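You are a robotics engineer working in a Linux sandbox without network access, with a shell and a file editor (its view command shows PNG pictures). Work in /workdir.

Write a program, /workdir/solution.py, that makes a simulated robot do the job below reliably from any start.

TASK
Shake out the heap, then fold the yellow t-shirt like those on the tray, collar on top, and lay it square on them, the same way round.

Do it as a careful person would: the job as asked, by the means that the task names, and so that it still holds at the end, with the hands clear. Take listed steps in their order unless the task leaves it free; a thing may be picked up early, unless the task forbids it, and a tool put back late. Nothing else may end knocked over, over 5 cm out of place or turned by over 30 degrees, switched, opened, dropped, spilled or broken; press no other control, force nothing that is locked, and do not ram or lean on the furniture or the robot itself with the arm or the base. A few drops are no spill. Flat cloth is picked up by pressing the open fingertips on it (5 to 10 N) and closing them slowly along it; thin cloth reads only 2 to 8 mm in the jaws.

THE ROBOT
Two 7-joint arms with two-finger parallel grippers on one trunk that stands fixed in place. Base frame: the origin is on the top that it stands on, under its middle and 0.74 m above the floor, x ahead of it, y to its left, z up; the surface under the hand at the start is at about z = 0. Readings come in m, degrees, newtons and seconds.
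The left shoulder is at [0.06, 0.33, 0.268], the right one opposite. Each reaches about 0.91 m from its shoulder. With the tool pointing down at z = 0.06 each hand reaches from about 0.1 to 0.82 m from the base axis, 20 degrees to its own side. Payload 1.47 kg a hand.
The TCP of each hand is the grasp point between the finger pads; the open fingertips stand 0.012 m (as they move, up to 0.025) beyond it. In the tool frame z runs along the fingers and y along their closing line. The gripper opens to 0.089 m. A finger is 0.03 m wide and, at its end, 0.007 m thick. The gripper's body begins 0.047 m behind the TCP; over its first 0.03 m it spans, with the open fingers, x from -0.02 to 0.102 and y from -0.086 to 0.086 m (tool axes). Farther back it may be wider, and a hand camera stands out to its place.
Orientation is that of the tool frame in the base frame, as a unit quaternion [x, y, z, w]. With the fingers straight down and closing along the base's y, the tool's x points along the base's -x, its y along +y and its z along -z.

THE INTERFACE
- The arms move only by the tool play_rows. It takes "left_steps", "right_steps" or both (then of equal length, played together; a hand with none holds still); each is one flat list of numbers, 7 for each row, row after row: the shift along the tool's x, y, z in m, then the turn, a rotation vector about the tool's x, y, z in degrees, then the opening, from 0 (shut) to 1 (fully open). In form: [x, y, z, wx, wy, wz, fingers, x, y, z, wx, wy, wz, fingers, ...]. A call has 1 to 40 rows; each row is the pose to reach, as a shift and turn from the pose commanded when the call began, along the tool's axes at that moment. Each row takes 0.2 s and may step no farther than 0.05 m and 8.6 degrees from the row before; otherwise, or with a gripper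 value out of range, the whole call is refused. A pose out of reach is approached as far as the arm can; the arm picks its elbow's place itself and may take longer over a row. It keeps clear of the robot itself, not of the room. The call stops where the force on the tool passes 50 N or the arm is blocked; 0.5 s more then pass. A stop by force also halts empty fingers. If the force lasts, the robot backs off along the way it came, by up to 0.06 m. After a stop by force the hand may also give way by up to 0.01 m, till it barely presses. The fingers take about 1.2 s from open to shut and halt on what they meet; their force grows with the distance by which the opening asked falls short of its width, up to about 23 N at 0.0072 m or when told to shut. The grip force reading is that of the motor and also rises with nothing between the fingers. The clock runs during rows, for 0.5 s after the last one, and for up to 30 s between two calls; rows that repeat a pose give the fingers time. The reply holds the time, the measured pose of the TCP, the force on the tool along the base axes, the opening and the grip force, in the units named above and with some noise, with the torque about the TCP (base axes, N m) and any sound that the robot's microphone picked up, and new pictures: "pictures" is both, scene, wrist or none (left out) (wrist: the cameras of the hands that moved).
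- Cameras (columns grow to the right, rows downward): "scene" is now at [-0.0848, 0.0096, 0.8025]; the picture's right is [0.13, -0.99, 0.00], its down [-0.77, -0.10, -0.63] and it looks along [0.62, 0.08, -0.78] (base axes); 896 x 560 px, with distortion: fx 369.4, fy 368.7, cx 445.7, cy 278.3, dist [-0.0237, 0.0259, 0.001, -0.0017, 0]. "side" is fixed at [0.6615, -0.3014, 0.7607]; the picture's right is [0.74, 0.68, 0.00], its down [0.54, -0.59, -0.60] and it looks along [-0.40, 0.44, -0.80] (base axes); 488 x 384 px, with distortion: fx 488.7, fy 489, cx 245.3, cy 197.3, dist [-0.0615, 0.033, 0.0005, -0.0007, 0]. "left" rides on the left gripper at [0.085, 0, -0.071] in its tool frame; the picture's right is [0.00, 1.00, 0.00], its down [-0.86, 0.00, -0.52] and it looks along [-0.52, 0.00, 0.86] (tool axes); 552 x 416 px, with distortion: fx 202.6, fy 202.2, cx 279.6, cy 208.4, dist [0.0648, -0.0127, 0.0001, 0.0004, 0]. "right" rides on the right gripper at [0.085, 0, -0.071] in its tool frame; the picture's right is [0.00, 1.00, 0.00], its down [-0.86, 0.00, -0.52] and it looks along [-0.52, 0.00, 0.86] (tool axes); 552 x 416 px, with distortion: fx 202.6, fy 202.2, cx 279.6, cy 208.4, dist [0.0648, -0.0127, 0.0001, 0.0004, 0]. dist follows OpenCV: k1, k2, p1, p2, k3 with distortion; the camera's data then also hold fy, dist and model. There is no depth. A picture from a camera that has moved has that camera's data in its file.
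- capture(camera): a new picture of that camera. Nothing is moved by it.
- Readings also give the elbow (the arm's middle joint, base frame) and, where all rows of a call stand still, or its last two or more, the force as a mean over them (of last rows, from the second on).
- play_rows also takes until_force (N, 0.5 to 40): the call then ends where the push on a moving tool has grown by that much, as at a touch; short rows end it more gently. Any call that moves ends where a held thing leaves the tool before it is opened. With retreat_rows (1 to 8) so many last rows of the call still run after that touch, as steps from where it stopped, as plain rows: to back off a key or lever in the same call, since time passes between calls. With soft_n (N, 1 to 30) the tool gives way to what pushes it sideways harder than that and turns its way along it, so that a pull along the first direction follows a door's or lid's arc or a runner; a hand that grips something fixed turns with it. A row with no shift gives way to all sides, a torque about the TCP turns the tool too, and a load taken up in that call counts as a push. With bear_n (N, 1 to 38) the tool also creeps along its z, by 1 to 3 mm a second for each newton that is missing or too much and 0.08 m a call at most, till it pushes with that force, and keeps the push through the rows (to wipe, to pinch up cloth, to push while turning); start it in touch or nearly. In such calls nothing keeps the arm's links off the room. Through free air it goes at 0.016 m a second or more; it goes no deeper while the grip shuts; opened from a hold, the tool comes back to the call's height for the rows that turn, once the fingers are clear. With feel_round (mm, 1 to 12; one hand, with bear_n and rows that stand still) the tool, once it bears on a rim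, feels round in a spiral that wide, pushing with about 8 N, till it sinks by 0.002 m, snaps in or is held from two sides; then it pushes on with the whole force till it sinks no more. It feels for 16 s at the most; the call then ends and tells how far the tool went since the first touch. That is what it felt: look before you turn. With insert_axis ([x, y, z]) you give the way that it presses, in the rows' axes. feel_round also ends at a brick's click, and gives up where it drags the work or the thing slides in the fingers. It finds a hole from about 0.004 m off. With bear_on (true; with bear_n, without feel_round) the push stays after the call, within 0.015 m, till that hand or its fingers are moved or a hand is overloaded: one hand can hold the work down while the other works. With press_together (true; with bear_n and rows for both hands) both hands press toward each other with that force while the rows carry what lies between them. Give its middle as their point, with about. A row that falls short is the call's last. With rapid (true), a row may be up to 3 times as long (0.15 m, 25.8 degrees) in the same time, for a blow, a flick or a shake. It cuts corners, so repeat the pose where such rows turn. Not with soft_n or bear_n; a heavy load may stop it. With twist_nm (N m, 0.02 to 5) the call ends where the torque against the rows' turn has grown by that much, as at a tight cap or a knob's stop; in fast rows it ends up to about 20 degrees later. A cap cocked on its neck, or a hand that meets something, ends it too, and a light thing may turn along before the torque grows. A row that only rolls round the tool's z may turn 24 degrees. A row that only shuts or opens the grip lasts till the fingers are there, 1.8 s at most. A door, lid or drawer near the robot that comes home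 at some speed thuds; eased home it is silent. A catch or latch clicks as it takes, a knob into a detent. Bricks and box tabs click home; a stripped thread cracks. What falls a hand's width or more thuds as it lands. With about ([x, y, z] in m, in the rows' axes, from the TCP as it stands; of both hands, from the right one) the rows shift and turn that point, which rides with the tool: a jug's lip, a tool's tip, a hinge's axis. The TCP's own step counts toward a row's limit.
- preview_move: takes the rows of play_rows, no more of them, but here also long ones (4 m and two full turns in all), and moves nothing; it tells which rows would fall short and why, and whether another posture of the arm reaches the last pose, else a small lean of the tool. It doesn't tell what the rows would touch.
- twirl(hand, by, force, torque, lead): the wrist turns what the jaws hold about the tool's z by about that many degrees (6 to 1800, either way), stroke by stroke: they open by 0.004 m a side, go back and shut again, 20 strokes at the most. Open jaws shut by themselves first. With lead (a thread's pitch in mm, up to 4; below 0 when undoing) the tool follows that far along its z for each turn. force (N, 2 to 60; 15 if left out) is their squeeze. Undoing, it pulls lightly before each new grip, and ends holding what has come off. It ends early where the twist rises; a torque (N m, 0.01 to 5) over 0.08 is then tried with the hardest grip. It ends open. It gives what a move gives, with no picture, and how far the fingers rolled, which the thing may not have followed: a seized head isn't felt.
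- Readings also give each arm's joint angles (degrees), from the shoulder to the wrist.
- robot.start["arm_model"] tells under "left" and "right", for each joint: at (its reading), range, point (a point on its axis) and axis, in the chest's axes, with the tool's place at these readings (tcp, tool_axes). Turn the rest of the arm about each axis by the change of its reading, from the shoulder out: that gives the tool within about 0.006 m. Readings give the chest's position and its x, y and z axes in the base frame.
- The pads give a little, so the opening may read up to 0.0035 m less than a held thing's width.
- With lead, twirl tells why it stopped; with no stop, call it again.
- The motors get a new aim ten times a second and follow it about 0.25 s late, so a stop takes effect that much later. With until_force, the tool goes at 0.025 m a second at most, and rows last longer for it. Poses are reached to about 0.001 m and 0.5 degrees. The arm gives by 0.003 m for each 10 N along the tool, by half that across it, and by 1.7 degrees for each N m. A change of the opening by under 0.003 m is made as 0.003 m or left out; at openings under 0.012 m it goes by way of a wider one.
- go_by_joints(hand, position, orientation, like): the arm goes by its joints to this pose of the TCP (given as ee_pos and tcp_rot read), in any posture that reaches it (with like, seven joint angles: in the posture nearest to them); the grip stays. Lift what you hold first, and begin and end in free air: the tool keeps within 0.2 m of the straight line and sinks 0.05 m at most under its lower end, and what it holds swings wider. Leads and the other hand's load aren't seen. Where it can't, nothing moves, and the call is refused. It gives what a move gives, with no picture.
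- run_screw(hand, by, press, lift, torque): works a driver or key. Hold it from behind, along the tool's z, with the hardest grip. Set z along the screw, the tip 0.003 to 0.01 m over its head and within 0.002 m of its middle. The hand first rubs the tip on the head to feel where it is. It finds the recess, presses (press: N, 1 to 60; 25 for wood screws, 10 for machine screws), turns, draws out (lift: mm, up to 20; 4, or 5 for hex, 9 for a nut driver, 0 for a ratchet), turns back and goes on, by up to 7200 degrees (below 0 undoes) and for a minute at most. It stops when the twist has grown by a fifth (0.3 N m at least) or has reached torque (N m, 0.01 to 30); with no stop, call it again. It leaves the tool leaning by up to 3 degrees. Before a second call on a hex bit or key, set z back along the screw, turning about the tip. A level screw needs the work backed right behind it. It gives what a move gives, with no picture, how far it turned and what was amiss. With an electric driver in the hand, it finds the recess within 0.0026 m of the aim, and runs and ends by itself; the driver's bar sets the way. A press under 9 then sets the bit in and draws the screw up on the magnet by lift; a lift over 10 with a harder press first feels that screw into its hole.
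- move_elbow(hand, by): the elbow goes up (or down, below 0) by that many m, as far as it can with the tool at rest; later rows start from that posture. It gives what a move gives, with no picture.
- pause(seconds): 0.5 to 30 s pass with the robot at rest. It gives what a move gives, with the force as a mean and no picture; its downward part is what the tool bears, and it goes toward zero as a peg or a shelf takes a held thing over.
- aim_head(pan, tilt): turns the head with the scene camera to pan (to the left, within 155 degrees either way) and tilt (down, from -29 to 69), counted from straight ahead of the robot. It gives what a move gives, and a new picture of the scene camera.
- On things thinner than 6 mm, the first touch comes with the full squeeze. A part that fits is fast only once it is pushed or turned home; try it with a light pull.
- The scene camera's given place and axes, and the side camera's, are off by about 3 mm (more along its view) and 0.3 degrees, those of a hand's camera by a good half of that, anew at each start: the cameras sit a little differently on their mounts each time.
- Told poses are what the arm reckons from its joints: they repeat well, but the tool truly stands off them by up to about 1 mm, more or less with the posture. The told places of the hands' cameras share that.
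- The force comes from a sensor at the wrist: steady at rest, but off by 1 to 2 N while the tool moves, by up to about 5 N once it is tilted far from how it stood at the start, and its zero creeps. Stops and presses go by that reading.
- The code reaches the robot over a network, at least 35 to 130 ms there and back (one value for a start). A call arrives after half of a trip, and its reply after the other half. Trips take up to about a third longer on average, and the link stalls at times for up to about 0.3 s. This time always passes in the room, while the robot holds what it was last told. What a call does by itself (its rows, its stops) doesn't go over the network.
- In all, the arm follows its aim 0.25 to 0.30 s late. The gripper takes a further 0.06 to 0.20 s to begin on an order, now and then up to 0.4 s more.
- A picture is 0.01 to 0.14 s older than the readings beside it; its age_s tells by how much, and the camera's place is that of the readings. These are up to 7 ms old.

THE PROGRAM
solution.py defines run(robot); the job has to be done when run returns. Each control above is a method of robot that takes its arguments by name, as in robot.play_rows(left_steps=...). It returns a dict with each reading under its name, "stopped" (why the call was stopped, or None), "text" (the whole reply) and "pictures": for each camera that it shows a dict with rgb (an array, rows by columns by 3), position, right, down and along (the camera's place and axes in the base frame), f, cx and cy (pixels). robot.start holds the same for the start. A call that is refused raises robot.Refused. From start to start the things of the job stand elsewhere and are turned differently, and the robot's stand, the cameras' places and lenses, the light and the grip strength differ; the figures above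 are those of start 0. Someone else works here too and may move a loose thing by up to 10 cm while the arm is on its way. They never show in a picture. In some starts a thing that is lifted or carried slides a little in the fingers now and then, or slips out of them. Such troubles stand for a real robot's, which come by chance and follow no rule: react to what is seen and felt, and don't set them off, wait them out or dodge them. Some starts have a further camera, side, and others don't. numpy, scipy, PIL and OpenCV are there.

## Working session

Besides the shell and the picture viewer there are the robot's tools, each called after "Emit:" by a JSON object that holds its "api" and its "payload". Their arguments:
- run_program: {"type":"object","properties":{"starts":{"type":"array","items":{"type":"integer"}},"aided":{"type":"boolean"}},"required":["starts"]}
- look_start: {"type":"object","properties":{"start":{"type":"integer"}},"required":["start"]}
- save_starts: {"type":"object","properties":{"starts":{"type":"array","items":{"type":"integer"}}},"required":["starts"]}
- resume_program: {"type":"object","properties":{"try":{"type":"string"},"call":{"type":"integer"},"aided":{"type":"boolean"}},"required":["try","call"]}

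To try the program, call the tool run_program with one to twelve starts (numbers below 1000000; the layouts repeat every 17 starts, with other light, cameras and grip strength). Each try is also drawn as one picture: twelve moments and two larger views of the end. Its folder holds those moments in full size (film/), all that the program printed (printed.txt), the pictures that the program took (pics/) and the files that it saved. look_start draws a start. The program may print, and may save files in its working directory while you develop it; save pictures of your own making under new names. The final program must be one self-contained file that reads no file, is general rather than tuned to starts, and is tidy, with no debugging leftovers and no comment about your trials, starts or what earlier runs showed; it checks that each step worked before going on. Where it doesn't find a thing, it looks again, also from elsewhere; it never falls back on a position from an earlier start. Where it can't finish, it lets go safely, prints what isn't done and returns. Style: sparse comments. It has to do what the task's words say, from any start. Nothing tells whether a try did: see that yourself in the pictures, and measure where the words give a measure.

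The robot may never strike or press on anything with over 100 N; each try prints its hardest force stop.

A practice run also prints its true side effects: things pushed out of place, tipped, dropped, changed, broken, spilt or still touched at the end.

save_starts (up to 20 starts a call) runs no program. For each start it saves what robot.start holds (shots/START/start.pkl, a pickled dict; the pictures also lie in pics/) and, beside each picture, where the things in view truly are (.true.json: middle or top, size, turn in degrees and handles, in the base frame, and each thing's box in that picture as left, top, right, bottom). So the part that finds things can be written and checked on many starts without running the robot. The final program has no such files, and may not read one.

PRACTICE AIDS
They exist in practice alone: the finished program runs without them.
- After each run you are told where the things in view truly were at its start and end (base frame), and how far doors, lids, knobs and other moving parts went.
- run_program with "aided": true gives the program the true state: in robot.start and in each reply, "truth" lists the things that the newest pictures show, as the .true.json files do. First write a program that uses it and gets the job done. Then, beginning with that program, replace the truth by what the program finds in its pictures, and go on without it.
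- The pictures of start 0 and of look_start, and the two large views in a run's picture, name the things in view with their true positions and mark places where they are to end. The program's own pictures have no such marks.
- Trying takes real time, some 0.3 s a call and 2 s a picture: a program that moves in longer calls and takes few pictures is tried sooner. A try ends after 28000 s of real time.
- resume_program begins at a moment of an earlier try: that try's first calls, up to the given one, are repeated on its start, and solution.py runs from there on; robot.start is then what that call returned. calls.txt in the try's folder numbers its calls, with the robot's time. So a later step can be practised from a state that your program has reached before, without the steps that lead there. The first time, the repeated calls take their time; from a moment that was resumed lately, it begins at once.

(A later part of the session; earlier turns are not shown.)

```bash
cd /workdir && cat src/c_arm.py src/d_room.py src/e_plan.py
```

```text
# ---------------------------------------------------------------- arm model

UPPER_ARM, FOREARM = (0.293, 0.0525), (0.3425, 0.0775)
WRIST_BACK, WRIST_OUT = 0.247, 0.076
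LINK_RADII = np.array([0.058, 0.056, 0.056, 0.058, 0.055, 0.052, 0.044, 0.044, 0.047, 0.047,
                       0.046, 0.044, 0.044, 0.03, 0.03, 0.026, 0.028, 0.016])
HAND_LINKS, ROLLING_LINKS = slice(10, None), slice(13, 17)
TIP = 0.024
LENS = np.array([0.085, 0, -0.071])
LEANS = np.vstack([[0, 0]] + [size * heading(np.arange(n) * 360 / n) for size, n in ((12, 8), (24, 12), (36, 12))])


def tool_frames(yaw, lean):
    """Tool axes (columns) for a camera bearing and a level vector by which the fingers lean."""
    lean = np.asarray(lean, float)
    yaw = np.broadcast_to(yaw, lean.shape[:-1])
    x = at(heading(yaw), 0)
    upright = np.stack([x, np.cross(-UP, x), np.broadcast_to(-UP, x.shape)], -1)
    tip = Rotation.from_rotvec(np.cross(-UP, at(lean, 0)).reshape(-1, 3), degrees=True)
    return tip.as_matrix().reshape(upright.shape) @ upright


class Posture:
    """Elbow-up postures of one arm for any number of tool poses."""

    def __init__(self, hand, shoulder, tcp, axes):
        x, y, z = axes[..., 0], axes[..., 1], axes[..., 2]
        upper, fore = np.hypot(*UPPER_ARM), np.hypot(*FOREARM)
        upper_kink, fore_kink = np.arctan2(*UPPER_ARM[::-1]), np.arctan2(*FOREARM[::-1])
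        back = tcp - WRIST_BACK * z
        forearm = unit(at(tcp - shoulder, 0))
        for _ in range(6):
            out = unit(forearm - dot(forearm, z)[..., None] * z)
            wrist = back - WRIST_OUT * out
            reach = wrist - shoulder
            ahead = unit(at(reach, 0))
            span = np.clip(norm(reach), 0.08, upper + fore - 1e-3)
            inner = np.arccos((upper ** 2 + fore ** 2 - span ** 2) / (2 * upper * fore))
            pitch = np.arctan2(norm(reach[..., :2]), reach[..., 2]) - np.arccos(
                (upper ** 2 + span ** 2 - fore ** 2) / (2 * upper * span))

            def along(angle):
                return np.sin(angle)[..., None] * ahead + np.cos(angle)[..., None] * UP

            fore_pitch = pitch + np.pi - inner + fore_kink
            forearm = along(fore_pitch)
        elbow = shoulder + upper * along(pitch)
        across = np.cross(UP, ahead)
        hinge = np.cross(out, z)
        mirror = -SIDE[hand]
        self.joints = np.stack([
            mirror * bearing(ahead), np.degrees(pitch - upper_kink), 0 * pitch,
            np.degrees(fore_pitch - pitch + upper_kink),
            mirror * np.degrees(np.arctan2(dot(np.cross(across, hinge), forearm), dot(across, hinge))),
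            np.degrees(np.arccos(np.clip(dot(forearm, z), -1, 1))),
            mirror * np.degrees(np.arctan2(dot(np.cross(out, x), z), dot(out, x)))], -1)
        self.spare = upper + fore - norm(reach)
        self.radius = np.where(dot(ahead, tcp - shoulder) > 0, 1, -1) * norm(reach[..., :2])
        outward = SIDE[hand] * across
        self.links = np.stack([
            shoulder - 0.065 * outward, shoulder + 0.13 * along(pitch - upper_kink) - 0.025 * outward,
            shoulder + 0.22 * along(pitch - upper_kink), elbow, elbow + 0.065 * outward,
            wrist - 0.28 * forearm + 0.03 * outward, wrist - 0.19 * forearm, wrist - 0.11 * forearm,
            wrist - 0.04 * forearm - 0.035 * SIDE[hand] * hinge, wrist,
            back, tcp - 0.185 * z, tcp - 0.125 * z, tcp - 0.07 * z + 0.03 * y, tcp - 0.07 * z - 0.03 * y,
            tcp + 0.09 * x - 0.08 * z, tcp - 0.05 * x - 0.125 * z, tcp], -2)


# ---------------------------------------------------------------- room

RAIL_DEPTH, RAIL_BOTTOM = 0.085, 0.375
HEAD_POST = np.array([[0, 0, 0], [-0.085, 0, 0.8]])
TRAY_HALF = np.array([0.15, 0.1225])
MAP_ORIGIN = np.array([-0.3, -0.9, 0])


def strain(value, comfortable, limit):
    """0 while the value is comfortable, 1 at its limit."""
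    return np.maximum((value - comfortable) / (limit - comfortable), 0)


def worst(*strains):
    return np.max(np.broadcast_arrays(*strains), axis=0)


def price(strains):
    return strains ** 2 + INFEASIBLE * (strains > 1)


def local(points, place):
    """Table points in the frame of a place (x, y, bearing)."""
    return turned(points[..., :2] - place[:2], -place[2])


def placed(points, places):
    """Points given in the frame of one or many places, on the table."""
    ahead = heading(places[..., None, 2])
    points = np.asarray(points, float)
    return places[..., None, :2] + points[..., :1] * ahead + points[..., 1:2] * ahead[..., ::-1] * [-1, 1]


def patch(back, front, half_width):
    """Points that cover a rectangle."""
    along = np.linspace(back, front, int((front - back) / 0.05) + 2)
    across = np.linspace(-half_width, half_width, int(half_width / 0.025) + 2)
    return np.array(list(itertools.product(along, across)))


TRAY_CORNERS = TRAY_HALF * np.array(list(itertools.product((-1, 1), repeat=2)))
TRAY_AREA = patch(-TRAY_HALF[0], *TRAY_HALF)
TRAY_EDGE = TRAY_AREA[np.isclose(np.abs(TRAY_AREA), TRAY_HALF).any(1)]


def box_distance(points, place, half):
    over = np.abs(local(points, place)) - half
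    return norm(np.maximum(over, 0)) + np.minimum(over.max(-1), 0)


class Room:
    """The walls, the robot's own fixed parts and the tray."""

    def __init__(self, shoulders, facing, depth):
        self.shoulders, self.facing, self.depth = shoulders, facing, depth
        self.normal, self.rightward = heading(facing), heading(facing - 90)
        self.left_end = shoulders["left"][:2] @ self.rightward - 0.08
        self.right_end, self.front = 0.8, depth - 0.7
        self.tray = None
        self.tables = {}
        self.blind_spots = None

    def azimuth(self, hand, points):
        return bearing(points[..., :2] - self.shoulders[hand][:2])

    def crowding(self, points, tray=True):
        """Strain of table points that something is to lie on."""
        sideways = points @ self.rightward
        gaps = [self.depth - points @ self.normal, self.right_end - sideways, sideways - self.left_end + 0.02,
                norm(points - [0.015, 0]) - 0.07, points @ self.normal - self.front]
        gaps += [norm(points - shoulder[:2]) - 0.075 for shoulder in self.shoulders.values()]
        if tray and self.tray is not None:
            gaps.append(box_distance(points, self.tray, TRAY_HALF) - 0.01)
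        return strain(np.min(gaps, axis=0), 0.03, 0)

    def note_blind_spots(self, eye, poses):
        """Maps what the arms in these poses hide from the head."""
        balls = [([0.045, 0, 0.09], 0.04)]
        for hand, shoulder in self.shoulders.items():
            balls += zip(self.posture(hand, poses[hand]).links, LINK_RADII + 0.01)
            balls += [(shoulder * [1, 1, share], 0.07) for share in (0.3, 0.7, 1)]
        points = at(MAP_ORIGIN[:2] + 0.02 * np.moveaxis(np.indices((56, 72)), 0, -1), 0)
        gaps = [segment_distance(np.array(centre), eye, points) - radius for centre, radius in balls]
        self.blind_spots = 1.0 * (np.min(gaps, axis=0) < 0)

    def hidden(self, points):
        index = np.moveaxis((points - MAP_ORIGIN[:2]) / 0.02, -1, 0)
        return ndimage.map_coordinates(self.blind_spots, index, order=1, mode="nearest")

    def posture(self, hand, poses):
        axes = tool_frames(poses[..., 3], poses[..., 4:])
        return Posture(hand, self.shoulders[hand], poses[..., :3] - TIP * axes[..., 2], axes)

    def arm_strain(self, hand, posture, any_roll=False):
        links, joints = posture.links, posture.joints
        to_wall = self.depth - links[..., :2] @ self.normal
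        gaps = np.min([
            to_wall, np.hypot(np.maximum(to_wall - RAIL_DEPTH, 0), short_of(links[..., 2], RAIL_BOTTOM)),
            self.right_end - links[..., :2] @ self.rightward, segment_distance(links, *HEAD_POST) - 0.05,
            norm(links - [0.045, 0, 0.09]) - 0.045], axis=0)
        grip = links[..., HAND_LINKS, :]
        own = [segment_distance(grip, at(s, 0), s) - (0.08 if name == hand else 0.12) for name, s in self.shoulders.items()]
        own += [norm(grip - links[..., k:k + 1, :]) - LINK_RADII[k] for k in range(3)]
        gaps[..., HAND_LINKS] = np.minimum(gaps[..., HAND_LINKS], np.min(own, axis=0))
        gaps -= LINK_RADII
        if any_roll:
            gaps[..., ROLLING_LINKS] = 1
        return worst(
            strain(gaps.min(-1), 0.04, 0.012), strain(posture.spare, 0.04, 0.012),
            strain(posture.radius, 0.12, 0.05), strain(np.abs(joints[..., 0]), 140, 165),
            strain(joints[..., 1], -80, -105), strain(joints[..., 3], 160, 175),
            strain(np.abs(joints[..., 4]), 70, 120), strain(joints[..., 5], 28, 12),
            0 if any_roll else strain(np.abs(joints[..., 6]), 120, 150))

    def effort(self, hand, tips):
        """A quick estimate of what it costs a hand to be at these points."""
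        cell = np.array([0.04, 0.04, 0.15])
        if hand not in self.tables:
            grid = MAP_ORIGIN + cell * np.moveaxis(np.indices((28, 36, 5)), 0, -1)
            best = np.full(grid.shape[:-1], 4.0)
            near = norm(grid - self.shoulders[hand]) < 0.9
            poses = np.zeros((near.sum(), len(LEANS), 6))
            poses[..., :3], poses[..., 4:] = grid[near][:, None], LEANS
            cost = self.arm_strain(hand, self.posture(hand, poses), True) ** 2 + (norm(LEANS) / 45) ** 2
            cost += (grid[near][:, None, 2] == 0) * (0.4 * (norm(LEANS) > 13) + 4 * (norm(LEANS) > 25))
            best[near] = np.minimum(cost.min(-1), 4)
            self.tables[hand] = best + strain(norm((grid - self.shoulders[OTHER[hand]])[..., :2]), 0.33, 0.15) ** 2
        index = np.moveaxis((tips - MAP_ORIGIN) / cell, -1, 0)
        return ndimage.map_coordinates(self.tables[hand], index, order=1, mode="nearest")


# ---------------------------------------------------------------- planning

# A pose is the fingertips' x, y, z, the bearing of the hand's camera and the lean of the fingers.
# A waypoint adds how far the planner may change that lean, along and across the camera's bearing.
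FIXED, ON_TABLE, SLIGHT, MODEST, FREE = (0, 0), (25, 0), (13, 13), (25, 25), (37, 37)


def waypoints(tips, yaw, leeway, lean=(0, 0)):
    tips = np.atleast_2d(tips)
    way = np.zeros((len(tips), 8))
    way[:, :3], way[:, 3], way[:, 4:6], way[:, 6:] = tips, yaw, lean, leeway
    return way


def staying(pose, count=1):
    return np.tile(np.r_[pose[:6], FIXED], (count, 1))


def subdivided(ways, step, turn):
    """The hands' ways in equally many short steps, and where their original points went."""
    changes = [np.diff(way, axis=0) for way in ways.values()]
    counts = np.max([np.maximum(norm(d[:, :3]) / step, (np.abs(d[:, 3]) + norm(d[:, 4:6])) / turn)
                     for d in changes], axis=0)
    marks = np.r_[0, np.cumsum(np.maximum(np.ceil(counts), 1))].astype(int)
    steps = np.arange(marks[-1] + 1)
    return {hand: np.stack([np.interp(steps, marks, column) for column in way.T], -1)
            for hand, way in ways.items()}, marks


class Choices:
    """The leans that one hand may take at each of its waypoints, with their prices."""

    def __init__(self, room, hand, way, penalty):
        allowed = (np.abs(LEANS) <= way[:, None, 6:] + 1e-6).all(-1)
        point, lean = np.nonzero(allowed)
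        poses = way[point, :6]
        poses[:, 4:] += placed(LEANS, at(0 * way[:, :2], way[:, 3]))[point, lean]
        posture = room.posture(hand, poses)
        pinching = way[point, 6] > way[point, 7]
        cost = price(room.arm_strain(hand, posture)) + (norm(LEANS[lean]) / np.where(pinching, 14, 45)) ** np.where(pinching, 3, 2)
        self.poses, self.links, self.cost = [], [], []
        for k in range(len(way)):
            here = np.flatnonzero(point == k)
            here = here[cost[here] < cost[here].min() + INFEASIBLE / 2]
            self.poses.append(poses[here])
            self.links.append(posture.links[here].astype(np.float32))
            self.cost.append(cost[here])
        self.cost[0] += penalty
        self.least = sum(c.min() for c in self.cost)

    def changes(self, k):
        swing = norm(self.poses[k - 1][:, None, 4:] - self.poses[k][:, 4:])
        return (swing / 35) ** 2 + 2 * (swing > 26)


def arm_gap(left, right):
    """Least distance between the arms for each pair of their postures."""
    radii = LINK_RADII + 0.03 * (np.arange(len(LINK_RADII)) < 5)
    reach = [norm(links - links[:1]).max(0) + radii for links in (left, right)]
    a, b = np.nonzero(norm(left[0][:, None] - right[0]) - reach[0][:, None] - reach[1] < 0.04)
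    if not len(a):
        return np.ones((len(left), len(right)))
    p, q = left[:, a].transpose(1, 0, 2), right[:, b].transpose(1, 0, 2)
    squares = dot(p, p)[:, :, None] + dot(q, q)[:, None] - 2 * p @ q.transpose(0, 2, 1)
    return (np.sqrt(np.abs(squares)) - (radii[a] + radii[b]).astype(np.float32)[:, None, None]).min(0)


def best_leans(left, right):
    """The cheapest poses of both hands along their ways, by dynamic programming."""
    total, trail = 0, []
    for k in range(len(left.cost)):
        if k:
            by_left = total[:, None, :] + left.changes(k)[:, :, None]
            by_right = by_left.min(0)[:, :, None] + right.changes(k)
            trail.append((by_left.argmin(0), by_right.argmin(1)))
            total = by_right.min(1)
        near = strain(arm_gap(left.links[k], right.links[k]), 0.035, 0.008)
        total = total + left.cost[k][:, None] + right.cost[k] + price(near)
    picks = [np.unravel_index(total.argmin(), total.shape)]
    for from_left, from_right in reversed(trail):
        i, j = picks[0]
        picks.insert(0, (from_left[i, from_right[i, j]], from_right[i, j]))
    return total.min(), {hand: np.array([poses[pick[n]] for poses, pick in zip(choices.poses, picks)])
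                         for n, (hand, choices) in enumerate(zip(HANDS, (left, right)))}


class Plan:
    """Poses for both hands; each may be rolled by any of the given angles, the first two preferred."""

    def __init__(self, room, ways, rolls=None):
        ways, self.marks = subdivided(ways, 0.09, 25)
        options = [[Choices(room, hand, ways[hand] + np.eye(8)[3] * roll, 3.0 * (n > 1))
                    for n, roll in enumerate((rolls or {}).get(hand, [0]))] for hand in HANDS]
        self.cost, self.poses = np.inf, None
        for left, right in sorted(itertools.product(*options), key=lambda pair: pair[0].least + pair[1].least):
            if left.least + right.least < min(self.cost, np.inf if self.poses is None else INFEASIBLE):
                cost, poses = best_leans(left, right)
                if cost < self.cost:
                    self.cost, self.poses = cost, poses
        self.feasible = self.cost < INFEASIBLE

    def pose(self, hand, key):
        return self.poses[hand][self.marks[key]]

    def leg(self, first, last, hands):
        return {hand: self.poses[hand][self.marks[first] + 1:self.marks[last] + 1] for hand in hands}


def travel_way(room, hand, start, goal):
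    """Eight waypoints through free air: up, across and down, never winding the wrist through its stop."""
    share = np.linspace(0, 1, 6)[:, None]
    ends = np.array([start[:3], goal[:3]])
    if np.allclose(start, goal):
        return staying(start, 8)
    if norm(ends[0, :2] - ends[1, :2]) > 0.04:
        ends[:, 2] = np.maximum(ends[:, 2], TRAVEL_HEIGHT)
    tips = ends[0] + share * (ends[1] - ends[0])
    base, azimuths = room.shoulders[hand][:2], room.azimuth(hand, ends)
    if abs(azimuths[1] - azimuths[0]) > 60:
        radii = norm(ends[:, :2] - base)
        tips[:, :2] = base + (radii[0] + share * np.diff(radii)) * heading(azimuths[0] + share[:, 0] * np.diff(azimuths))
        tips[1:-1, :2] -= short_of(room.depth - tips[1:-1, :2] @ room.normal, 0.16)[:, None] * room.normal
    rolls = wrap(np.array([start[3], goal[3]]) - azimuths)
    way = waypoints(np.vstack([start[:3], tips, goal[:3]]), 0, FREE)
    way[:, 3] = room.azimuth(hand, way) + rolls[0] + np.r_[0, share[:, 0], 1] * np.diff(rolls)
    way[:2, 4:], way[-2:, 4:] = np.r_[start[4:6], FIXED], np.r_[goal[4:6], FIXED]
    way[1, 6:] = way[-2, 6:] = SLIGHT
    return way


def plan_travel(room, starts, goals):
    """Both hands at once where that is easy, else one after the other."""
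    ways = {hand: travel_way(room, hand, starts[hand], goals.get(hand, starts[hand])) for hand in HANDS}
    plans = [Plan(room, ways)]
    for first in HANDS if len(goals) == 2 and not plans[0].feasible else ():
        second = OTHER[first]
        plans.append(Plan(room, {first: np.vstack([ways[first], staying(ways[first][-1], 7)]),
                                 second: np.vstack([staying(ways[second][0], 7), ways[second]])}))
    return min(plans, key=lambda plan: plan.cost)


def viewing_pose(room, rest, points):
    """The hand, and its pose, whose camera sees all these points from as straight above as it can."""
    centre = points.mean(0)
    poses = np.array([np.r_[centre[:2] + turned(shift, yaw), height, yaw, lean] for yaw, height, shift, lean in itertools.product(
        range(0, 360, 20), (0.27, 0.33, 0.39), 0.06 * np.mgrid[-1:3, -2:3].reshape(2, -1).T, LEANS[[0, 1, 3, 5, 7]])])
    axes = tool_frames(poses[:, 3], poses[:, 4:])
    lens = poses[:, :3] + axes @ (LENS - TIP * UP)
    x, y, z = np.moveaxis((points - lens[:, None]) @ axes, -1, 0)
    cut_off = worst(strain(-x / z, 0.7, 0.85), strain(x / z, 0.12, 0.22), strain(np.abs(y) / (0.86 * z - 0.52 * x), 0.95, 1.2))
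    quality = 6 * cut_off.max(-1) + (norm(lens[:, :2] - centre[:2]) / 0.2) ** 2 + 3 * poses[:, 2] + norm(poses[:, 4:]) / 40
    costs = []
    for hand in HANDS:
        posture, other = room.posture(hand, poses), room.posture(OTHER[hand], rest[OTHER[hand]][None])
        near = strain(arm_gap(posture.links, other.links)[:, 0], 0.06, 0.015)
        costs.append(quality + 2 * price(room.arm_strain(hand, posture)) + price(near) + strain(np.abs(posture.joints[:, 6]), 45, 135))
    which, k = np.unravel_index(np.argmin(costs), np.shape(costs))
    return HANDS[which], poses[k]
```

```bash
cd /workdir && cat src/f_arms.py src/g_carry.py
```

```text
# ---------------------------------------------------------------- moving

class Arms:
    """Plays planned poses on the robot and checks that they are reached."""

    def __init__(self, robot, room):
        self.robot, self.room, self.reading = robot, room, robot.start
        self.opening = {hand: 1.0 for hand in HANDS}
        self.rest = {hand: self.resting_pose(hand) for hand in HANDS}

    def resting_pose(self, hand):
        """Drawn in above the table, as far out of the head's view as the walls allow."""
        azimuths = SIDE[hand] * np.arange(10, -60, -5)
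        tips = at(self.room.shoulders[hand][:2] + 0.21 * heading(azimuths), 0.28)
        poses = waypoints(tips, azimuths, FIXED)[:, :6]
        cost = price(self.room.arm_strain(hand, self.room.posture(hand, poses))) + 0.02 * np.arange(len(poses))
        return poses[cost.argmin()]

    def frame(self, hand):
        return np.array(self.reading[hand + "_ee_pos"], float), Rotation.from_quat(self.reading[hand + "_tcp_rot"])

    def pose(self, hand):
        tcp, rotation = self.frame(hand)
        x, _, z = rotation.as_matrix().T
        lean = unit(z[:2]) * np.degrees(np.arccos(np.clip(-z[2], -1, 1)))
        along = tool_frames(0, lean).T @ x
        return np.r_[tcp + TIP * z, -bearing(along), lean]

    def poses(self):
        return {hand: self.pose(hand) for hand in HANDS}

    def holds(self, hand):
        return self.reading[hand + "_gripper_width"] > 0.0012

    def check_hold(self, hands):
        if not all(self.holds(hand) for hand in hands):
            raise Setback("the cloth is not in the fingers")

    def play(self, poses, step=0.045, linger=0, **options):
        """Goes through these poses; tells whether something stopped the hands."""
        ways = {}
        for hand, way in poses.items():
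            way = np.vstack([self.pose(hand), np.atleast_2d(way)[:, :6]])
            way[0, 3] = way[1, 3] + wrap(way[0, 3] - way[1, 3])
            ways[hand] = way
        ways, _ = subdivided(ways, step, 8)
        ways = {hand: np.vstack([way[1:]] + [way[-1:]] * linger) for hand, way in ways.items()}
        for first in range(0, len(next(iter(ways.values()))), 40):
            part = {hand: way[first:first + 40] for hand, way in ways.items()}
            self.call(self.robot.play_rows, **{hand + "_steps": self.rows(hand, way) for hand, way in part.items()},
                      **options)
            if "until_force" in options and self.reading["stopped"]:
                return True
            for hand, way in part.items():
                miss = self.pose(hand) - way[-1]
                if "bear_n" not in options and (norm(miss[:3]) > 0.025 or abs(wrap(miss[3])) + norm(miss[4:]) > 15):
                    log("short", hand, miss, self.reading["text"][:600])  # DEV
                    raise Setback(f"the {hand} hand did not get where it should")
        return False

    def rows(self, hand, way):
        tcp, rotation = self.frame(hand)
        axes = tool_frames(way[:, 3], way[:, 4:])
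        shifts = rotation.inv().apply(way[:, :3] - TIP * axes[..., 2] - tcp)
        turns = (rotation.inv() * Rotation.from_matrix(axes)).as_rotvec(degrees=True)
        return np.c_[shifts, turns, np.broadcast_to(self.opening[hand], len(way))].ravel().tolist()

    def call(self, control, **arguments):
        try:
            self.reading = control(**arguments)
        except self.robot.Refused as refusal:
            raise Setback(f"a move was refused ({refusal})")
        for h in HANDS:  # DEV
            if h + "_steps" in arguments or arguments.get("hand") == h:  # DEV
                log("   ", h[0], self.reading["t"], np.round(self.pose(h)[:3], 3), self.pose(h)[3:].round().astype(int), "F", self.reading[h + "_force"], "w", self.reading[h + "_gripper_width"], [round(v) for v in self.reading[h + "_joint angles"]], (self.reading["stopped"] or "")[:90])  # DEV

    def still_rows(self, openings, **options):
        steps = [value for opening in openings for value in [0.0] * 6 + [float(opening)]]
        self.call(self.robot.play_rows, **{hand + "_steps": steps for hand in options.pop("hands")}, **options)

    def set_opening(self, hands, opening):
        self.opening.update({hand: opening for hand in hands})
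        self.still_rows([opening], hands=hands)

    def pinch(self, hands):
        """Presses the open fingertips on the cloth and closes them slowly along it."""
        opening = self.opening[hands[0]]
        self.opening.update({hand: 0.0 for hand in hands})
        self.still_rows([opening] * 3 + [opening / 2, 0], hands=hands, bear_n=7)

    def settle(self, hand, tolerance=14):
        """Brings the arm back to its elbow-up posture, from which it drifts as it moves."""
        pose, joints = self.pose(hand), np.array(self.reading[hand + "_joint angles"])
        if abs(joints[2]) > 80 and abs(joints[1]) > 25:
            # A shoulder that has turned over is unwound with the upper arm upright, where the hand swings least.
            azimuth = -40 * SIDE[hand]
            upright = np.r_[self.room.shoulders[hand][:2] + 0.4 * heading(azimuth), 0.22, azimuth, 0, 0]
            if self.glide({hand: upright}, only_if_clear=True):
                self.by_joints(hand, upright)
                self.glide({hand: pose})
                joints = self.reading[hand + "_joint angles"]
        if np.abs(self.room.posture(hand, pose).joints - joints).max() > tolerance:
            self.by_joints(hand, pose)

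    def by_joints(self, hand, pose):
        axes = tool_frames(pose[3], pose[4:])
        self.call(self.robot.go_by_joints, hand=hand, position=(pose[:3] - TIP * axes[:, 2]).tolist(),
                  orientation=Rotation.from_matrix(axes).as_quat().tolist(), like=self.room.posture(hand, pose).joints.tolist())

    def glide(self, goals, only_if_clear=False):
        plan = plan_travel(self.room, self.poses(), goals)
        log("  travel", round(plan.cost, 1))  # DEV
        if plan.feasible or not only_if_clear:
            self.play({hand: plan.poses[hand][1:] for hand in goals})
        return plan.feasible

    def travel(self, goals, opening=None):
        if opening is not None:
            self.opening.update({hand: opening for hand in goals})
        self.glide(goals)
        for hand in goals:
            self.settle(hand)

    def resting(self, hand):
        return norm(self.pose(hand)[:3] - self.rest[hand][:3]) < 0.02

    def park(self, hands=HANDS):
        goals = {hand: self.rest[hand] for hand in hands if not self.resting(hand)}
        if goals:
            self.travel(goals)

    def draw_in(self):
        """From any posture: first away from the walls, then into the resting posture."""
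        for hand in HANDS:
            pose, rest = self.pose(hand), self.rest[hand]
            try:
                self.play({hand: np.r_[rest[:2] + 0.03 * heading(rest[3] - SIDE[hand] * 45), rest[2:3], pose[3:]]})
            except Setback:
                pass
            self.by_joints(hand, rest)

    def set_down(self, hand):
        """Lays what one hand holds on a free part of the table."""
        spots = places_on_table(self.room)[::24]
        tight = self.room.crowding(placed(patch(-0.15, 0.15, 0.15), spots)).mean(-1)
        spot = spots[(4 * tight + sum(self.room.effort(h, at(spots, 0.1)) for h in HANDS)).argmin()]
        pose = np.r_[spot[:2], 0.4, self.room.azimuth(hand, spot), 0, 0]
        plan = Plan(self.room, {hand: waypoints([pose[:3], at(spot, 0.08)], pose[3], FREE),
                                OTHER[hand]: staying(self.pose(OTHER[hand]), 2)})
        self.travel({hand: plan.pose(hand, 0)})
        self.play(plan.leg(0, 1, [hand]))

    def withdraw(self):
        """Sets down whatever the hands hold and parks them."""
        carrier = next((hand for hand in HANDS if self.opening[hand] == 0 and self.holds(hand)), None)
        try:
            if carrier:
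                self.set_opening([OTHER[carrier]], 0.6)
                self.park([OTHER[carrier]])
                self.set_down(carrier)
        except Setback:
            pass
        try:
            self.set_opening(HANDS, 0.6)
            self.park()
        except Setback:
            self.draw_in()

    def shake(self, hands):
        top = {hand: self.pose(hand) for hand in hands}
        self.play({hand: [raised(pose, -0.12), pose] * 3 for hand, pose in top.items()}, step=0.14, linger=3, rapid=True)

    def stretch(self, widest):
        """Draws the hands apart till the cloth between them is taut; gives their distance."""
        def apart(gap):
            poses = self.poses()
            line = poses["left"][:3] - poses["right"][:3]
            return {hand: pose + np.r_[SIDE[hand] * unit(line) * (gap - norm(line)) / 2, 0, 0, 0]
                    for hand, pose in poses.items()}

        if self.gap() < widest and self.play(apart(widest), step=0.02, until_force=2.5):
            self.play(apart(self.gap() - 0.01))
        return self.gap()

    def gap(self):
        return norm(self.pose("left")[:3] - self.pose("right")[:3])


def raised(pose, height):
    return pose + np.eye(6)[2] * height


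# ---------------------------------------------------------------- carrying cloth

HOVER, PINCH, HANG = 0, 1, 7


def crossing(left, right):
    """Price of two hands standing behind each other, or on each other's side."""
    return strain(unit(left - right)[..., 1], 0.6, -0.6) ** 2


def pair_effort(room, points):
    """What it costs to pinch these pairs of table points, with whichever hand suits each."""
    return np.min([room.effort("left", at(points[..., k, :], 0)) + room.effort("right", at(points[..., 1 - k, :], 0))
                   + crossing(points[..., k, :], points[..., 1 - k, :]) for k in (0, 1)], axis=0)


def places_on_table(room):
    deep, wide, angle = np.meshgrid(room.depth - np.arange(0.03, 0.7, 0.02), np.arange(room.left_end, room.right_end, 0.04),
                                    room.facing + np.arange(-180, 180, 15), indexing="ij")
    centres = deep.reshape(-1, 1) * room.normal + wide.reshape(-1, 1) * room.rightward
    return at(centres, angle.ravel())[room.crowding(centres, tray=False) < 1]


def pinching_way(point, height, yaw=0):
    return np.vstack([waypoints(at(point, height + 0.07), yaw, MODEST), waypoints(at(point, height), yaw, ON_TABLE)])


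class Carry:
    """Pinching the cloth at one or two points, letting it hang, and laying it down at a place.

    The profile lists distances ahead of that place and heights; ahead is the bearing, on the cloth
    as it lies now, that is to point the way the hands move as they lay it.
    """

    def __init__(self, points, closings, ahead, profile, footprint, gap=None, height=0.008, rise=0.6, leeway=FREE,
                 on_tray=False, pace=0.045, leaves_flap=False, heaped=False):
        self.points, self.closings, self.ahead = np.atleast_2d(points), closings, ahead
        self.profile, self.footprint = np.array(profile, float), footprint
        self.height, self.rise, self.leeway, self.on_tray, self.pace = height, rise, leeway, on_tray, pace
        self.leaves_flap, self.heaped = leaves_flap, heaped
        self.span = norm(self.points[0] - self.points[-1])
        self.gap = self.span if gap is None else gap
        self.start = np.r_[self.points.mean(0), ahead]
        self.sides = np.sign(local(self.points, self.start)[:, 1]) * (len(self.points) - 1)
        self.assignments = [HANDS, HANDS[::-1]] if len(self.points) == 2 else [(hand,) for hand in HANDS]

    def laying_tips(self, n, places, gap):
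        across = np.full(len(self.profile), self.sides[n] * gap / 2)
        return at(placed(np.c_[self.profile[:, 0], across], places), self.profile[:, 1])

    def laying_way(self, n, place, gap):
        tips = self.laying_tips(n, place, gap)
        way = waypoints(np.vstack([tips, tips[-1] + 0.07 * UP]), 0, self.leeway)
        way[-2:, 6:] = np.minimum(self.leeway, MODEST)
        return way

    def with_yaw(self, room, hand, way, yaw, turns):
        """Two hands turn with the cloth between them; a single one just keeps its wrist still."""
        if len(self.points) == 1:
            turns = room.azimuth(hand, way) - room.azimuth(hand, way[0])
        way[:, 3] = yaw + turns
        return way

    def plan(self, room, rest, hands, place):
        share = np.linspace(0, 1, HANG - PINCH)
        turns = wrap(place[2] - self.ahead) * np.clip((share - self.rise / 2) / (1 - self.rise / 2), 0, 1)
        hang = placed([[self.profile[0, 0], 0]], place)[0]
        middles = at(self.start[:2] + share[:, None] * (hang - self.start[:2]), self.ahead + turns)
        heights = np.interp(share, [0, self.rise], [self.height + 0.09, self.profile[0, 1]])
        lifted = placed(np.outer(self.sides, [0, min(self.span, self.gap) / 2]), middles)
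        to_wall = room.depth - (lifted @ room.normal).max(-1)
        lifted -= (short_of(to_wall, 0.125) * np.interp(share, [0, 0.2, 0.8, 1], [0.4, 1, 1, 0]))[:, None, None] * room.normal
        ways = {}
        for n, hand in enumerate(hands):
            way = np.vstack([pinching_way(self.points[n], self.height), waypoints(at(lifted[:, n], heights), 0, self.leeway),
                             self.laying_way(n, place, self.gap)])
            ways[hand] = self.with_yaw(room, hand, way, 90, np.r_[0, 0, turns, [turns[-1]] * (len(self.profile) + 1)])
        rolls = {hand: np.add.outer(self.closings[n], [0, 180]).ravel() for n, hand in enumerate(hands)}
        return Plan(room, {hand: ways.get(hand, staying(rest[hand], len(way))) for hand in HANDS}, rolls)

    def plan_laying(self, room, poses, hands, place):
        gap = min(norm(poses[hands[0]][:3] - poses[hands[-1]][:3]), self.gap + 0.01)
        ways = {hand: staying(pose, len(self.profile) + 2) for hand, pose in poses.items()}
        for n, hand in enumerate(hands):
            ways[hand][1:] = self.laying_way(n, place, gap)
            self.with_yaw(room, hand, ways[hand], poses[hand][3], 0)
        return Plan(room, ways)

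    def estimates(self, room, hands, places):
        tips = {hand: self.laying_tips(n, places, self.gap) for n, hand in enumerate(hands)}
        cost = sum(room.effort(hand, tips[hand]).max(-1) + room.effort(hand, at(self.points[n:n + 1], 0))
                   for n, hand in enumerate(hands))
        if len(hands) == 2:
            cost += crossing(tips["left"][:, -1], tips["right"][:, -1]) + (wrap(places[:, 2] - self.ahead) / 100) ** 2
            cost += crossing(*(self.points[hands.index(hand)] for hand in HANDS))
        return cost + 0.5 * norm(places[:, :2] - self.start[:2])

    def choose(self, room, rest, places, extra=0, follow_up=None, tries=24):
        """The hands, the place and the plan that suit best, or None."""
        extra = extra + np.zeros(len(places))
        kept = (extra < 4) & (np.abs(wrap(places[:, 2] - self.ahead)) < (110 if len(self.points) == 2 else 181))
        places, extra = places[kept], extra[kept]
        if not len(places):
            return None
        costs = np.array([self.estimates(room, hands, places) + extra for hands in self.assignments])
        kept = costs.min(0) < costs.min() + 8
        places, costs = places[kept], costs[:, kept]
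        covered = placed(self.footprint, places)
        costs += price(room.crowding(covered, not self.on_tray).max(-1)) + 25 * room.hidden(covered).mean(-1)
        found = []
        for _ in range(tries):
            which, k = np.unravel_index(costs.argmin(), costs.shape)
            if costs[which, k] >= INFEASIBLE or len(found) == 3:
                break
            hands, place = self.assignments[which], places[k]
            plan = self.plan(room, rest, hands, place)
            cost = plan.cost + (follow_up(place) if follow_up and plan.feasible else 0)
            if cost < INFEASIBLE:
                found.append(Choice(cost / len(plan.poses["left"]) + costs[which, k], self, hands, place, plan))
            likeness = np.exp(-(norm(places[:, :2] - place[:2]) / 0.06) ** 2 - (wrap(places[:, 2] - place[2]) / 20) ** 2)
            costs[which] += 0.8 * likeness + 0.05 * (cost >= INFEASIBLE)
            costs[which, k] = INFEASIBLE
        return cheapest(found)


Choice = collections.namedtuple("Choice", "cost carry hands place plan")


def cheapest(choices):
    return min(filter(None, choices), key=lambda choice: choice.cost, default=None)


# ---------------------------------------------------------------- the tray by its rim

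RIM, RIM_LEAN, RIM_HEIGHT = 0.1475, 18, 0.0065


def rim_way(trays, end, height):
    """A hand on the rim at one end of the tray, leaning away from the pile."""
    trays = np.atleast_2d(trays)
    tips = at(placed([[end * RIM, 0]], trays)[:, 0], height)
    return waypoints(tips, trays[:, 2] + 90, FIXED, -end * RIM_LEAN * heading(trays[:, 2]))


def tray_paths(start, goal):
    """Straight and bowed ways from one place to another, with their prices."""
    share = np.linspace(0, 1, 9)[:, None]
    shift = np.r_[goal[:2] - start[:2], wrap(goal[2] - start[2])]
    arch = 4 * share * (1 - share)
    for bow, skew, twist in itertools.product(np.linspace(-0.45, 0.45, 13), (0, -0.6, 0.6), (0, -15, 15, -30, 30)):
        aside = bow * (1 + skew * (2 * share - 1)) * turned(shift[:2], 90)
        yield start + share * shift + arch * at(aside, twist), abs(bow) + 0.05 * abs(skew) + abs(twist) / 200


Haul = collections.namedtuple("Haul", "cost hand end path plan")


def haul_along(room, rest, path):
    hauls = []
    for hand, end in itertools.product(HANDS, (1, -1)):
        way = np.vstack([rim_way(path[0], end, 0.11), rim_way(path, end, RIM_HEIGHT), rim_way(path[-1], end, 0.11)])
        if room.effort(hand, way[:, :3]).max() < 3.9:
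            plan = Plan(room, {hand: way, OTHER[hand]: staying(rest[OTHER[hand]], len(way))}, {hand: [0, 180]})
            if plan.feasible:
                hauls.append(Haul(plan.cost / len(way), hand, end, path, plan))
    return cheapest(hauls)


def plan_haul(room, rest, start, goal, keep_clear=None, tightest=0.8):
    """How to slide the tray past everything else to a goal, or to where the grip is changed; else None."""
    paths = []
    for path, cost in tray_paths(start, goal):
        tight = room.crowding(placed(TRAY_EDGE, path), tray=False).max(-1)
        if keep_clear is not None:
            tight = np.maximum(tight, [strain(box_distance(keep_clear, place, TRAY_HALF).min(), 0.04, 0.012) for place in path])
        if tight.max() <= max(tightest, tight[0] + 0.2, tight[-1] + 0.2):
            paths.append((cost + (tight ** 2).mean(), path))
    paths = sorted(paths, key=lambda item: item[0])[:12:3]
    for split in (None, 4, 2, 6):
        hauls = []
        for cost, path in paths:
            legs = [haul_along(room, rest, leg) for leg in ([path[:split + 1], path[split:]] if split else [path])]
            if all(legs):
                hauls.append(legs[0]._replace(cost=cost + sum(leg.cost for leg in legs) + 0.5 * bool(split)))
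        if hauls:
            return cheapest(hauls)
    return None
```

```bash
cd /workdir && cat src/h_shirt.py
```

```text
# ---------------------------------------------------------------- the shirt's shape

# The flat shirt, seen from its row of flags: x runs to the collar, y to the side.
HALF_SHIRT = np.array([[0.089, 0.025], [0.106, 0.053], [0.083, 0.105], [0.051, 0.142], [-0.042, 0.241],
                       [-0.107, 0.19], [-0.084, 0.168], [-0.379, 0.172]])
SHIRT = np.vstack([HALF_SHIRT, HALF_SHIRT[::-1] * [1, -1]])
SHIRT_AREA = cv2.contourArea(SHIRT.astype(np.float32))
EDGE_GRIPS = np.array([[0.04, 0.135], [-0.362, 0.157]])
WAIST, SIDE_FOLD = -0.138, 0.105


def along_outline(corners, count):
    loop = np.vstack([corners, corners[:1]])
    run = np.r_[0, np.cumsum(norm(np.diff(loop, axis=0)))]
    return np.stack([np.interp(np.linspace(0, run[-1], count, endpoint=False), run, column) for column in loop.T], -1)


class Region:
    """A flat area that tells how far outside it points are."""

    def __init__(self, mask, origin, cell):
        self.origin, self.cell = origin, cell
        self.field = (cell * (ndimage.distance_transform_edt(~mask) - ndimage.distance_transform_edt(mask)
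                              + mask - 0.5)).astype(np.float32)
        self.points = origin + cell * np.argwhere(mask)[:, ::-1]
        self.area, self.centre = len(self.points) * cell ** 2, self.points.mean(0)
        contours, _ = cv2.findContours(mask.astype(np.uint8), cv2.RETR_EXTERNAL, cv2.CHAIN_APPROX_NONE)
        self.outline = origin + cell * max(contours, key=len)[:, 0]

    def distance(self, points):
        pixels = ((points - self.origin) / self.cell).astype(np.float32).reshape(-1, *points.shape[-2:])
        return cv2.remap(self.field, pixels, None, cv2.INTER_LINEAR, borderMode=cv2.BORDER_REPLICATE).reshape(
            points.shape[:-1])

    def ends(self):
        """The two points that lie farthest apart."""
        hull = cv2.convexHull(self.outline.astype(np.float32))[:, 0]
        spans = norm(hull[:, None] - hull)
        return hull[list(np.unravel_index(spans.argmax(), spans.shape))]

    def extent(self, place, axis, offset):
        """From where to where the region reaches along one axis of a place, at an offset along the other."""
        points = local(self.points, place)
        line = points[np.abs(points[:, 1 - axis] - offset) < 0.004, axis]
        return np.array([line.min(), line.max()]) if len(line) else np.zeros(2)

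    def inside_tip(self, tip, depth=0.016):
        """A point to pinch just inside a tip, and the bearing in which the tip points."""
        outward = unit(tip - self.points[norm(self.points - tip) < 0.04].mean(0))
        return tip - depth * outward, bearing(outward)


FLAT = Region(cv2.fillPoly(np.zeros((500, 500), np.uint8), [((SHIRT + 0.5) / 0.002).round().astype(np.int32)], 1) > 0,
              np.array([-0.5, -0.5]), 0.002)


def firmness(points):
    """Sleeves flop about, so they count for less than the body."""
    return np.where(np.abs(points[:, 1]) > 0.176, 0.35, 1)


def beyond_fold(points, shapes):
    """A shape is a place of the flat shirt, then the bearing and offset of a line beyond which it is folded over."""
    return dot(points - FLAT.centre, heading(shapes[..., None, 3])) - shapes[..., None, 4]


def mirrored(points, shapes, over):
    return points - 2 * over[..., None] * heading(shapes[..., None, 3])


def folded(points, shapes):
    """Where points of the flat shirt lie on the table."""
    return placed(mirrored(points, shapes, np.maximum(beyond_fold(points, shapes), 0)), shapes)


def shape_distance(points, shapes):
    inverse = at(0 * shapes[..., :2], -shapes[..., 2])
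    points = placed(points - shapes[..., None, :2], inverse)
    over = beyond_fold(points, shapes)
    return np.maximum(np.minimum(FLAT.distance(points), FLAT.distance(mirrored(points, shapes, over))), over)


class ShirtFit:
    """The flat or once folded shirt that explains a silhouette best.

    After the shirt was laid by one side, the bearings of its collar and of that side are known.
    """

    def __init__(self, region, bunting=None, bearings=None):
        self.region, self.bunting, self.bearings = region, bunting, bearings
        self.seen, self.rim = along_outline(region.outline, 70), along_outline(SHIRT, 60)
        shapes = self.first_guesses()
        random = np.random.default_rng(0)
        for keep, scale in zip((60, 60, 40, 30, 20, 12, 8, 5, 3, 3), 0.75 ** np.arange(10)):
            shapes = shapes[np.argsort(self.misfit(shapes))[:keep]]
            tried = shapes[:, None] + scale * random.normal(size=(keep, 90, 5)) * [0.012, 0.012, 4, 8, 0.015]
            tried[:, 0] = shapes
            shapes = tried[np.arange(keep), self.misfit(tried.reshape(-1, 5)).reshape(keep, -1).argmin(1)]
        self.shape, self.error = shapes[self.misfit(shapes).argmin()], self.misfit(shapes).min()

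    def first_guesses(self):
        folds = np.array([[0, 0, 0, angle, offset] for angle in range(0, 360, 15) for offset in np.arange(0, 0.28, 0.03)])
        cloth = FLAT.points[::97]
        over = beyond_fold(cloth, folds)
        weights = np.where(FLAT.distance(mirrored(cloth, folds, over)) < 0, 0.5, 1)
        centres = (folded(cloth, folds) * weights[..., None]).sum(1) / weights.sum(1)[:, None]
        shapes = [np.c_[self.region.centre - turned(centres, angle), np.full(len(folds), angle), folds[:, 3:]]
                  for angle in range(0, 360, 10)]
        return np.vstack(shapes + ([folds + np.r_[self.bunting, 0, 0]] if self.bunting is not None else []))

    def misfit(self, shapes):
        misses = np.c_[shape_distance(self.seen, shapes), np.maximum(self.region.distance(folded(self.rim, shapes)), 0)]
        cost = (np.log1p((misses / 0.008) ** 2) * np.r_[np.ones(len(self.seen)), firmness(self.rim)]).mean(1)
        if self.bunting is not None:
            flags = placed(FLAGS, self.bunting)
            found = folded(FLAGS, shapes)
            cost += 0.1 * np.log1p((np.minimum(norm(found - flags).mean(1), norm(found - flags[::-1]).mean(1)) / 0.012) ** 2)
        if self.bearings is not None:
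            turns = np.abs(wrap(np.c_[shapes[:, 2], shapes[:, 2] + shapes[:, 3]] - self.bearings))
            cost += (strain(turns, 15, 35) ** 2).sum(1)
        return cost

    def side_grips(self, side):
        """Where to take a shoulder and the hem corner below it, and how doubtful that is; None where they lie double."""
        points = EDGE_GRIPS * [1, side]
        over = beyond_fold(points, self.shape)
        doubled = (FLAT.distance(mirrored(points, self.shape, over)) < 0.018) & (np.abs(over) > 0.03)
        if doubled.any() or over.max() > 0.03:
            return None
        grips, errors = map(np.array, zip(*map(self.match, points)))
        if self.bearings is not None and over[1] < -0.1:
            outward = heading(self.shape[2] + 135 * side)
            corner = self.region.outline[(self.region.outline @ outward).argmax()]
            errors[1] = (norm(corner - 0.022 * outward - grips[1]) / 0.07) ** 2
            grips[1] = corner - 0.022 * outward
        return (grips, errors.max()) if errors.max() < 2.5 else None

    def match(self, point):
        """Where a point of the shirt lies, going by the outline around it, and how badly that fits."""
        rim = along_outline(SHIRT, 200)
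        shifts = np.array(list(itertools.product(np.arange(-0.03, 0.031, 0.002), repeat=2)))
        near = rim[(norm(rim - point) < 0.09) & (shape_distance(folded(rim, self.shape), self.shape) > -0.004)]
        if not len(near):
            return point, np.inf
        misses = self.region.distance(folded(near, self.shape) + shifts[:, None])
        cost = (np.log1p((misses / 0.005) ** 2) * firmness(near)).mean(1) + (norm(shifts) / 0.035) ** 2
        matched = folded(point[None], self.shape)[0] + shifts[cost.argmin()]
        nudge = norm(shifts) + (self.region.distance(matched + shifts) > -0.013)
        return matched + shifts[nudge.argmin()], cost.min() + 20 * nudge.min()

    def waist_grips(self, narrowest):
        """Points inside both side edges, on the line where the shirt is folded in half; None unless it lies open there."""
        axis = np.r_[(self.shape[:2] + self.bunting[:2]) / 2, self.shape[2]]
        edges = np.array([self.region.extent(axis, 1, x) * [-1, 1] for x in (WAIST, WAIST - 0.035, WAIST - 0.07)])
        body = edges[:2].min(0)
        log("waist", edges.T, "print", local(self.bunting, self.shape), float(wrap(self.shape[2] - self.bunting[2])))  # DEV
        if norm(self.shape[:2] - self.bunting[:2]) > 0.03 or abs(wrap(self.shape[2] - self.bunting[2])) > 16:
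            return None
        if not narrowest < body.sum() < 0.365 or edges.min() < 0.115:
            return None
        return placed([[WAIST, 0.02 - body[0]], [WAIST, body[1] - 0.02]], axis)

    def diagonal(self):
        """The outline's points at a sleeve and at the opposite hem corner."""
        pairs = folded(np.array([SHIRT[4], SHIRT[8], SHIRT[11], SHIRT[7]]), self.shape).reshape(2, 2, 2)
        pair = pairs[norm(pairs[:, 0] - pairs[:, 1]).argmax()]
        tips = []
        for point, other in (pair, pair[::-1]):
            outline = self.region.outline
            tips.append(outline[(norm(outline - other) - 3 * np.maximum(norm(outline - point), 0.07)).argmax()])
        return np.array(tips)


class Folded:
    """A folded shirt with its print on top: its place, pointing to the collar, and its measures."""

    def __init__(self, region, bunting):
        self.region, self.bunting = region, bunting
        offsets = np.linspace(-0.075, 0.075, 11)
        bottom = np.array([region.extent(bunting, 0, y)[0] for y in offsets])
        self.skew = -np.degrees(np.arctan(np.polyfit(offsets, bottom, 1)[0]))
        self.axis = bunting + [0, 0, np.clip(self.skew / 2, -4, 4)]
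        back, front = np.percentile(local(region.points, self.axis)[:, 0], [0.3, 99.7])
        self.sides = np.array([region.extent(self.axis, 1, x) for x in np.linspace(back + 0.025, front - 0.05, 16)])
        middle = np.median(self.sides, axis=0)
        self.length, self.width = front - back, middle[1] - middle[0]
        self.bulge, self.off_centre = np.abs(self.sides - middle).max(), middle.mean()
        self.place = np.r_[placed([[(back + front) / 2, self.off_centre * (self.width < 0.26)]], self.axis)[0], self.axis[2]]

    def grips(self, side):
        """Points on the line along which one side is folded under, at the shoulder and at the bottom."""
        edge = (side * self.sides).max(1)
        offsets = side * np.minimum([np.median(edge[-5:]) - 0.011, np.median(edge[:5]) - 0.011], SIDE_FOLD)
        bottom, top = (self.region.extent(self.axis, 0, y - side * 0.008)[end] for end, y in enumerate(offsets[::-1]))
        return placed(np.c_[[min(0.058, top - 0.02), bottom + 0.018], offsets], self.axis)
```

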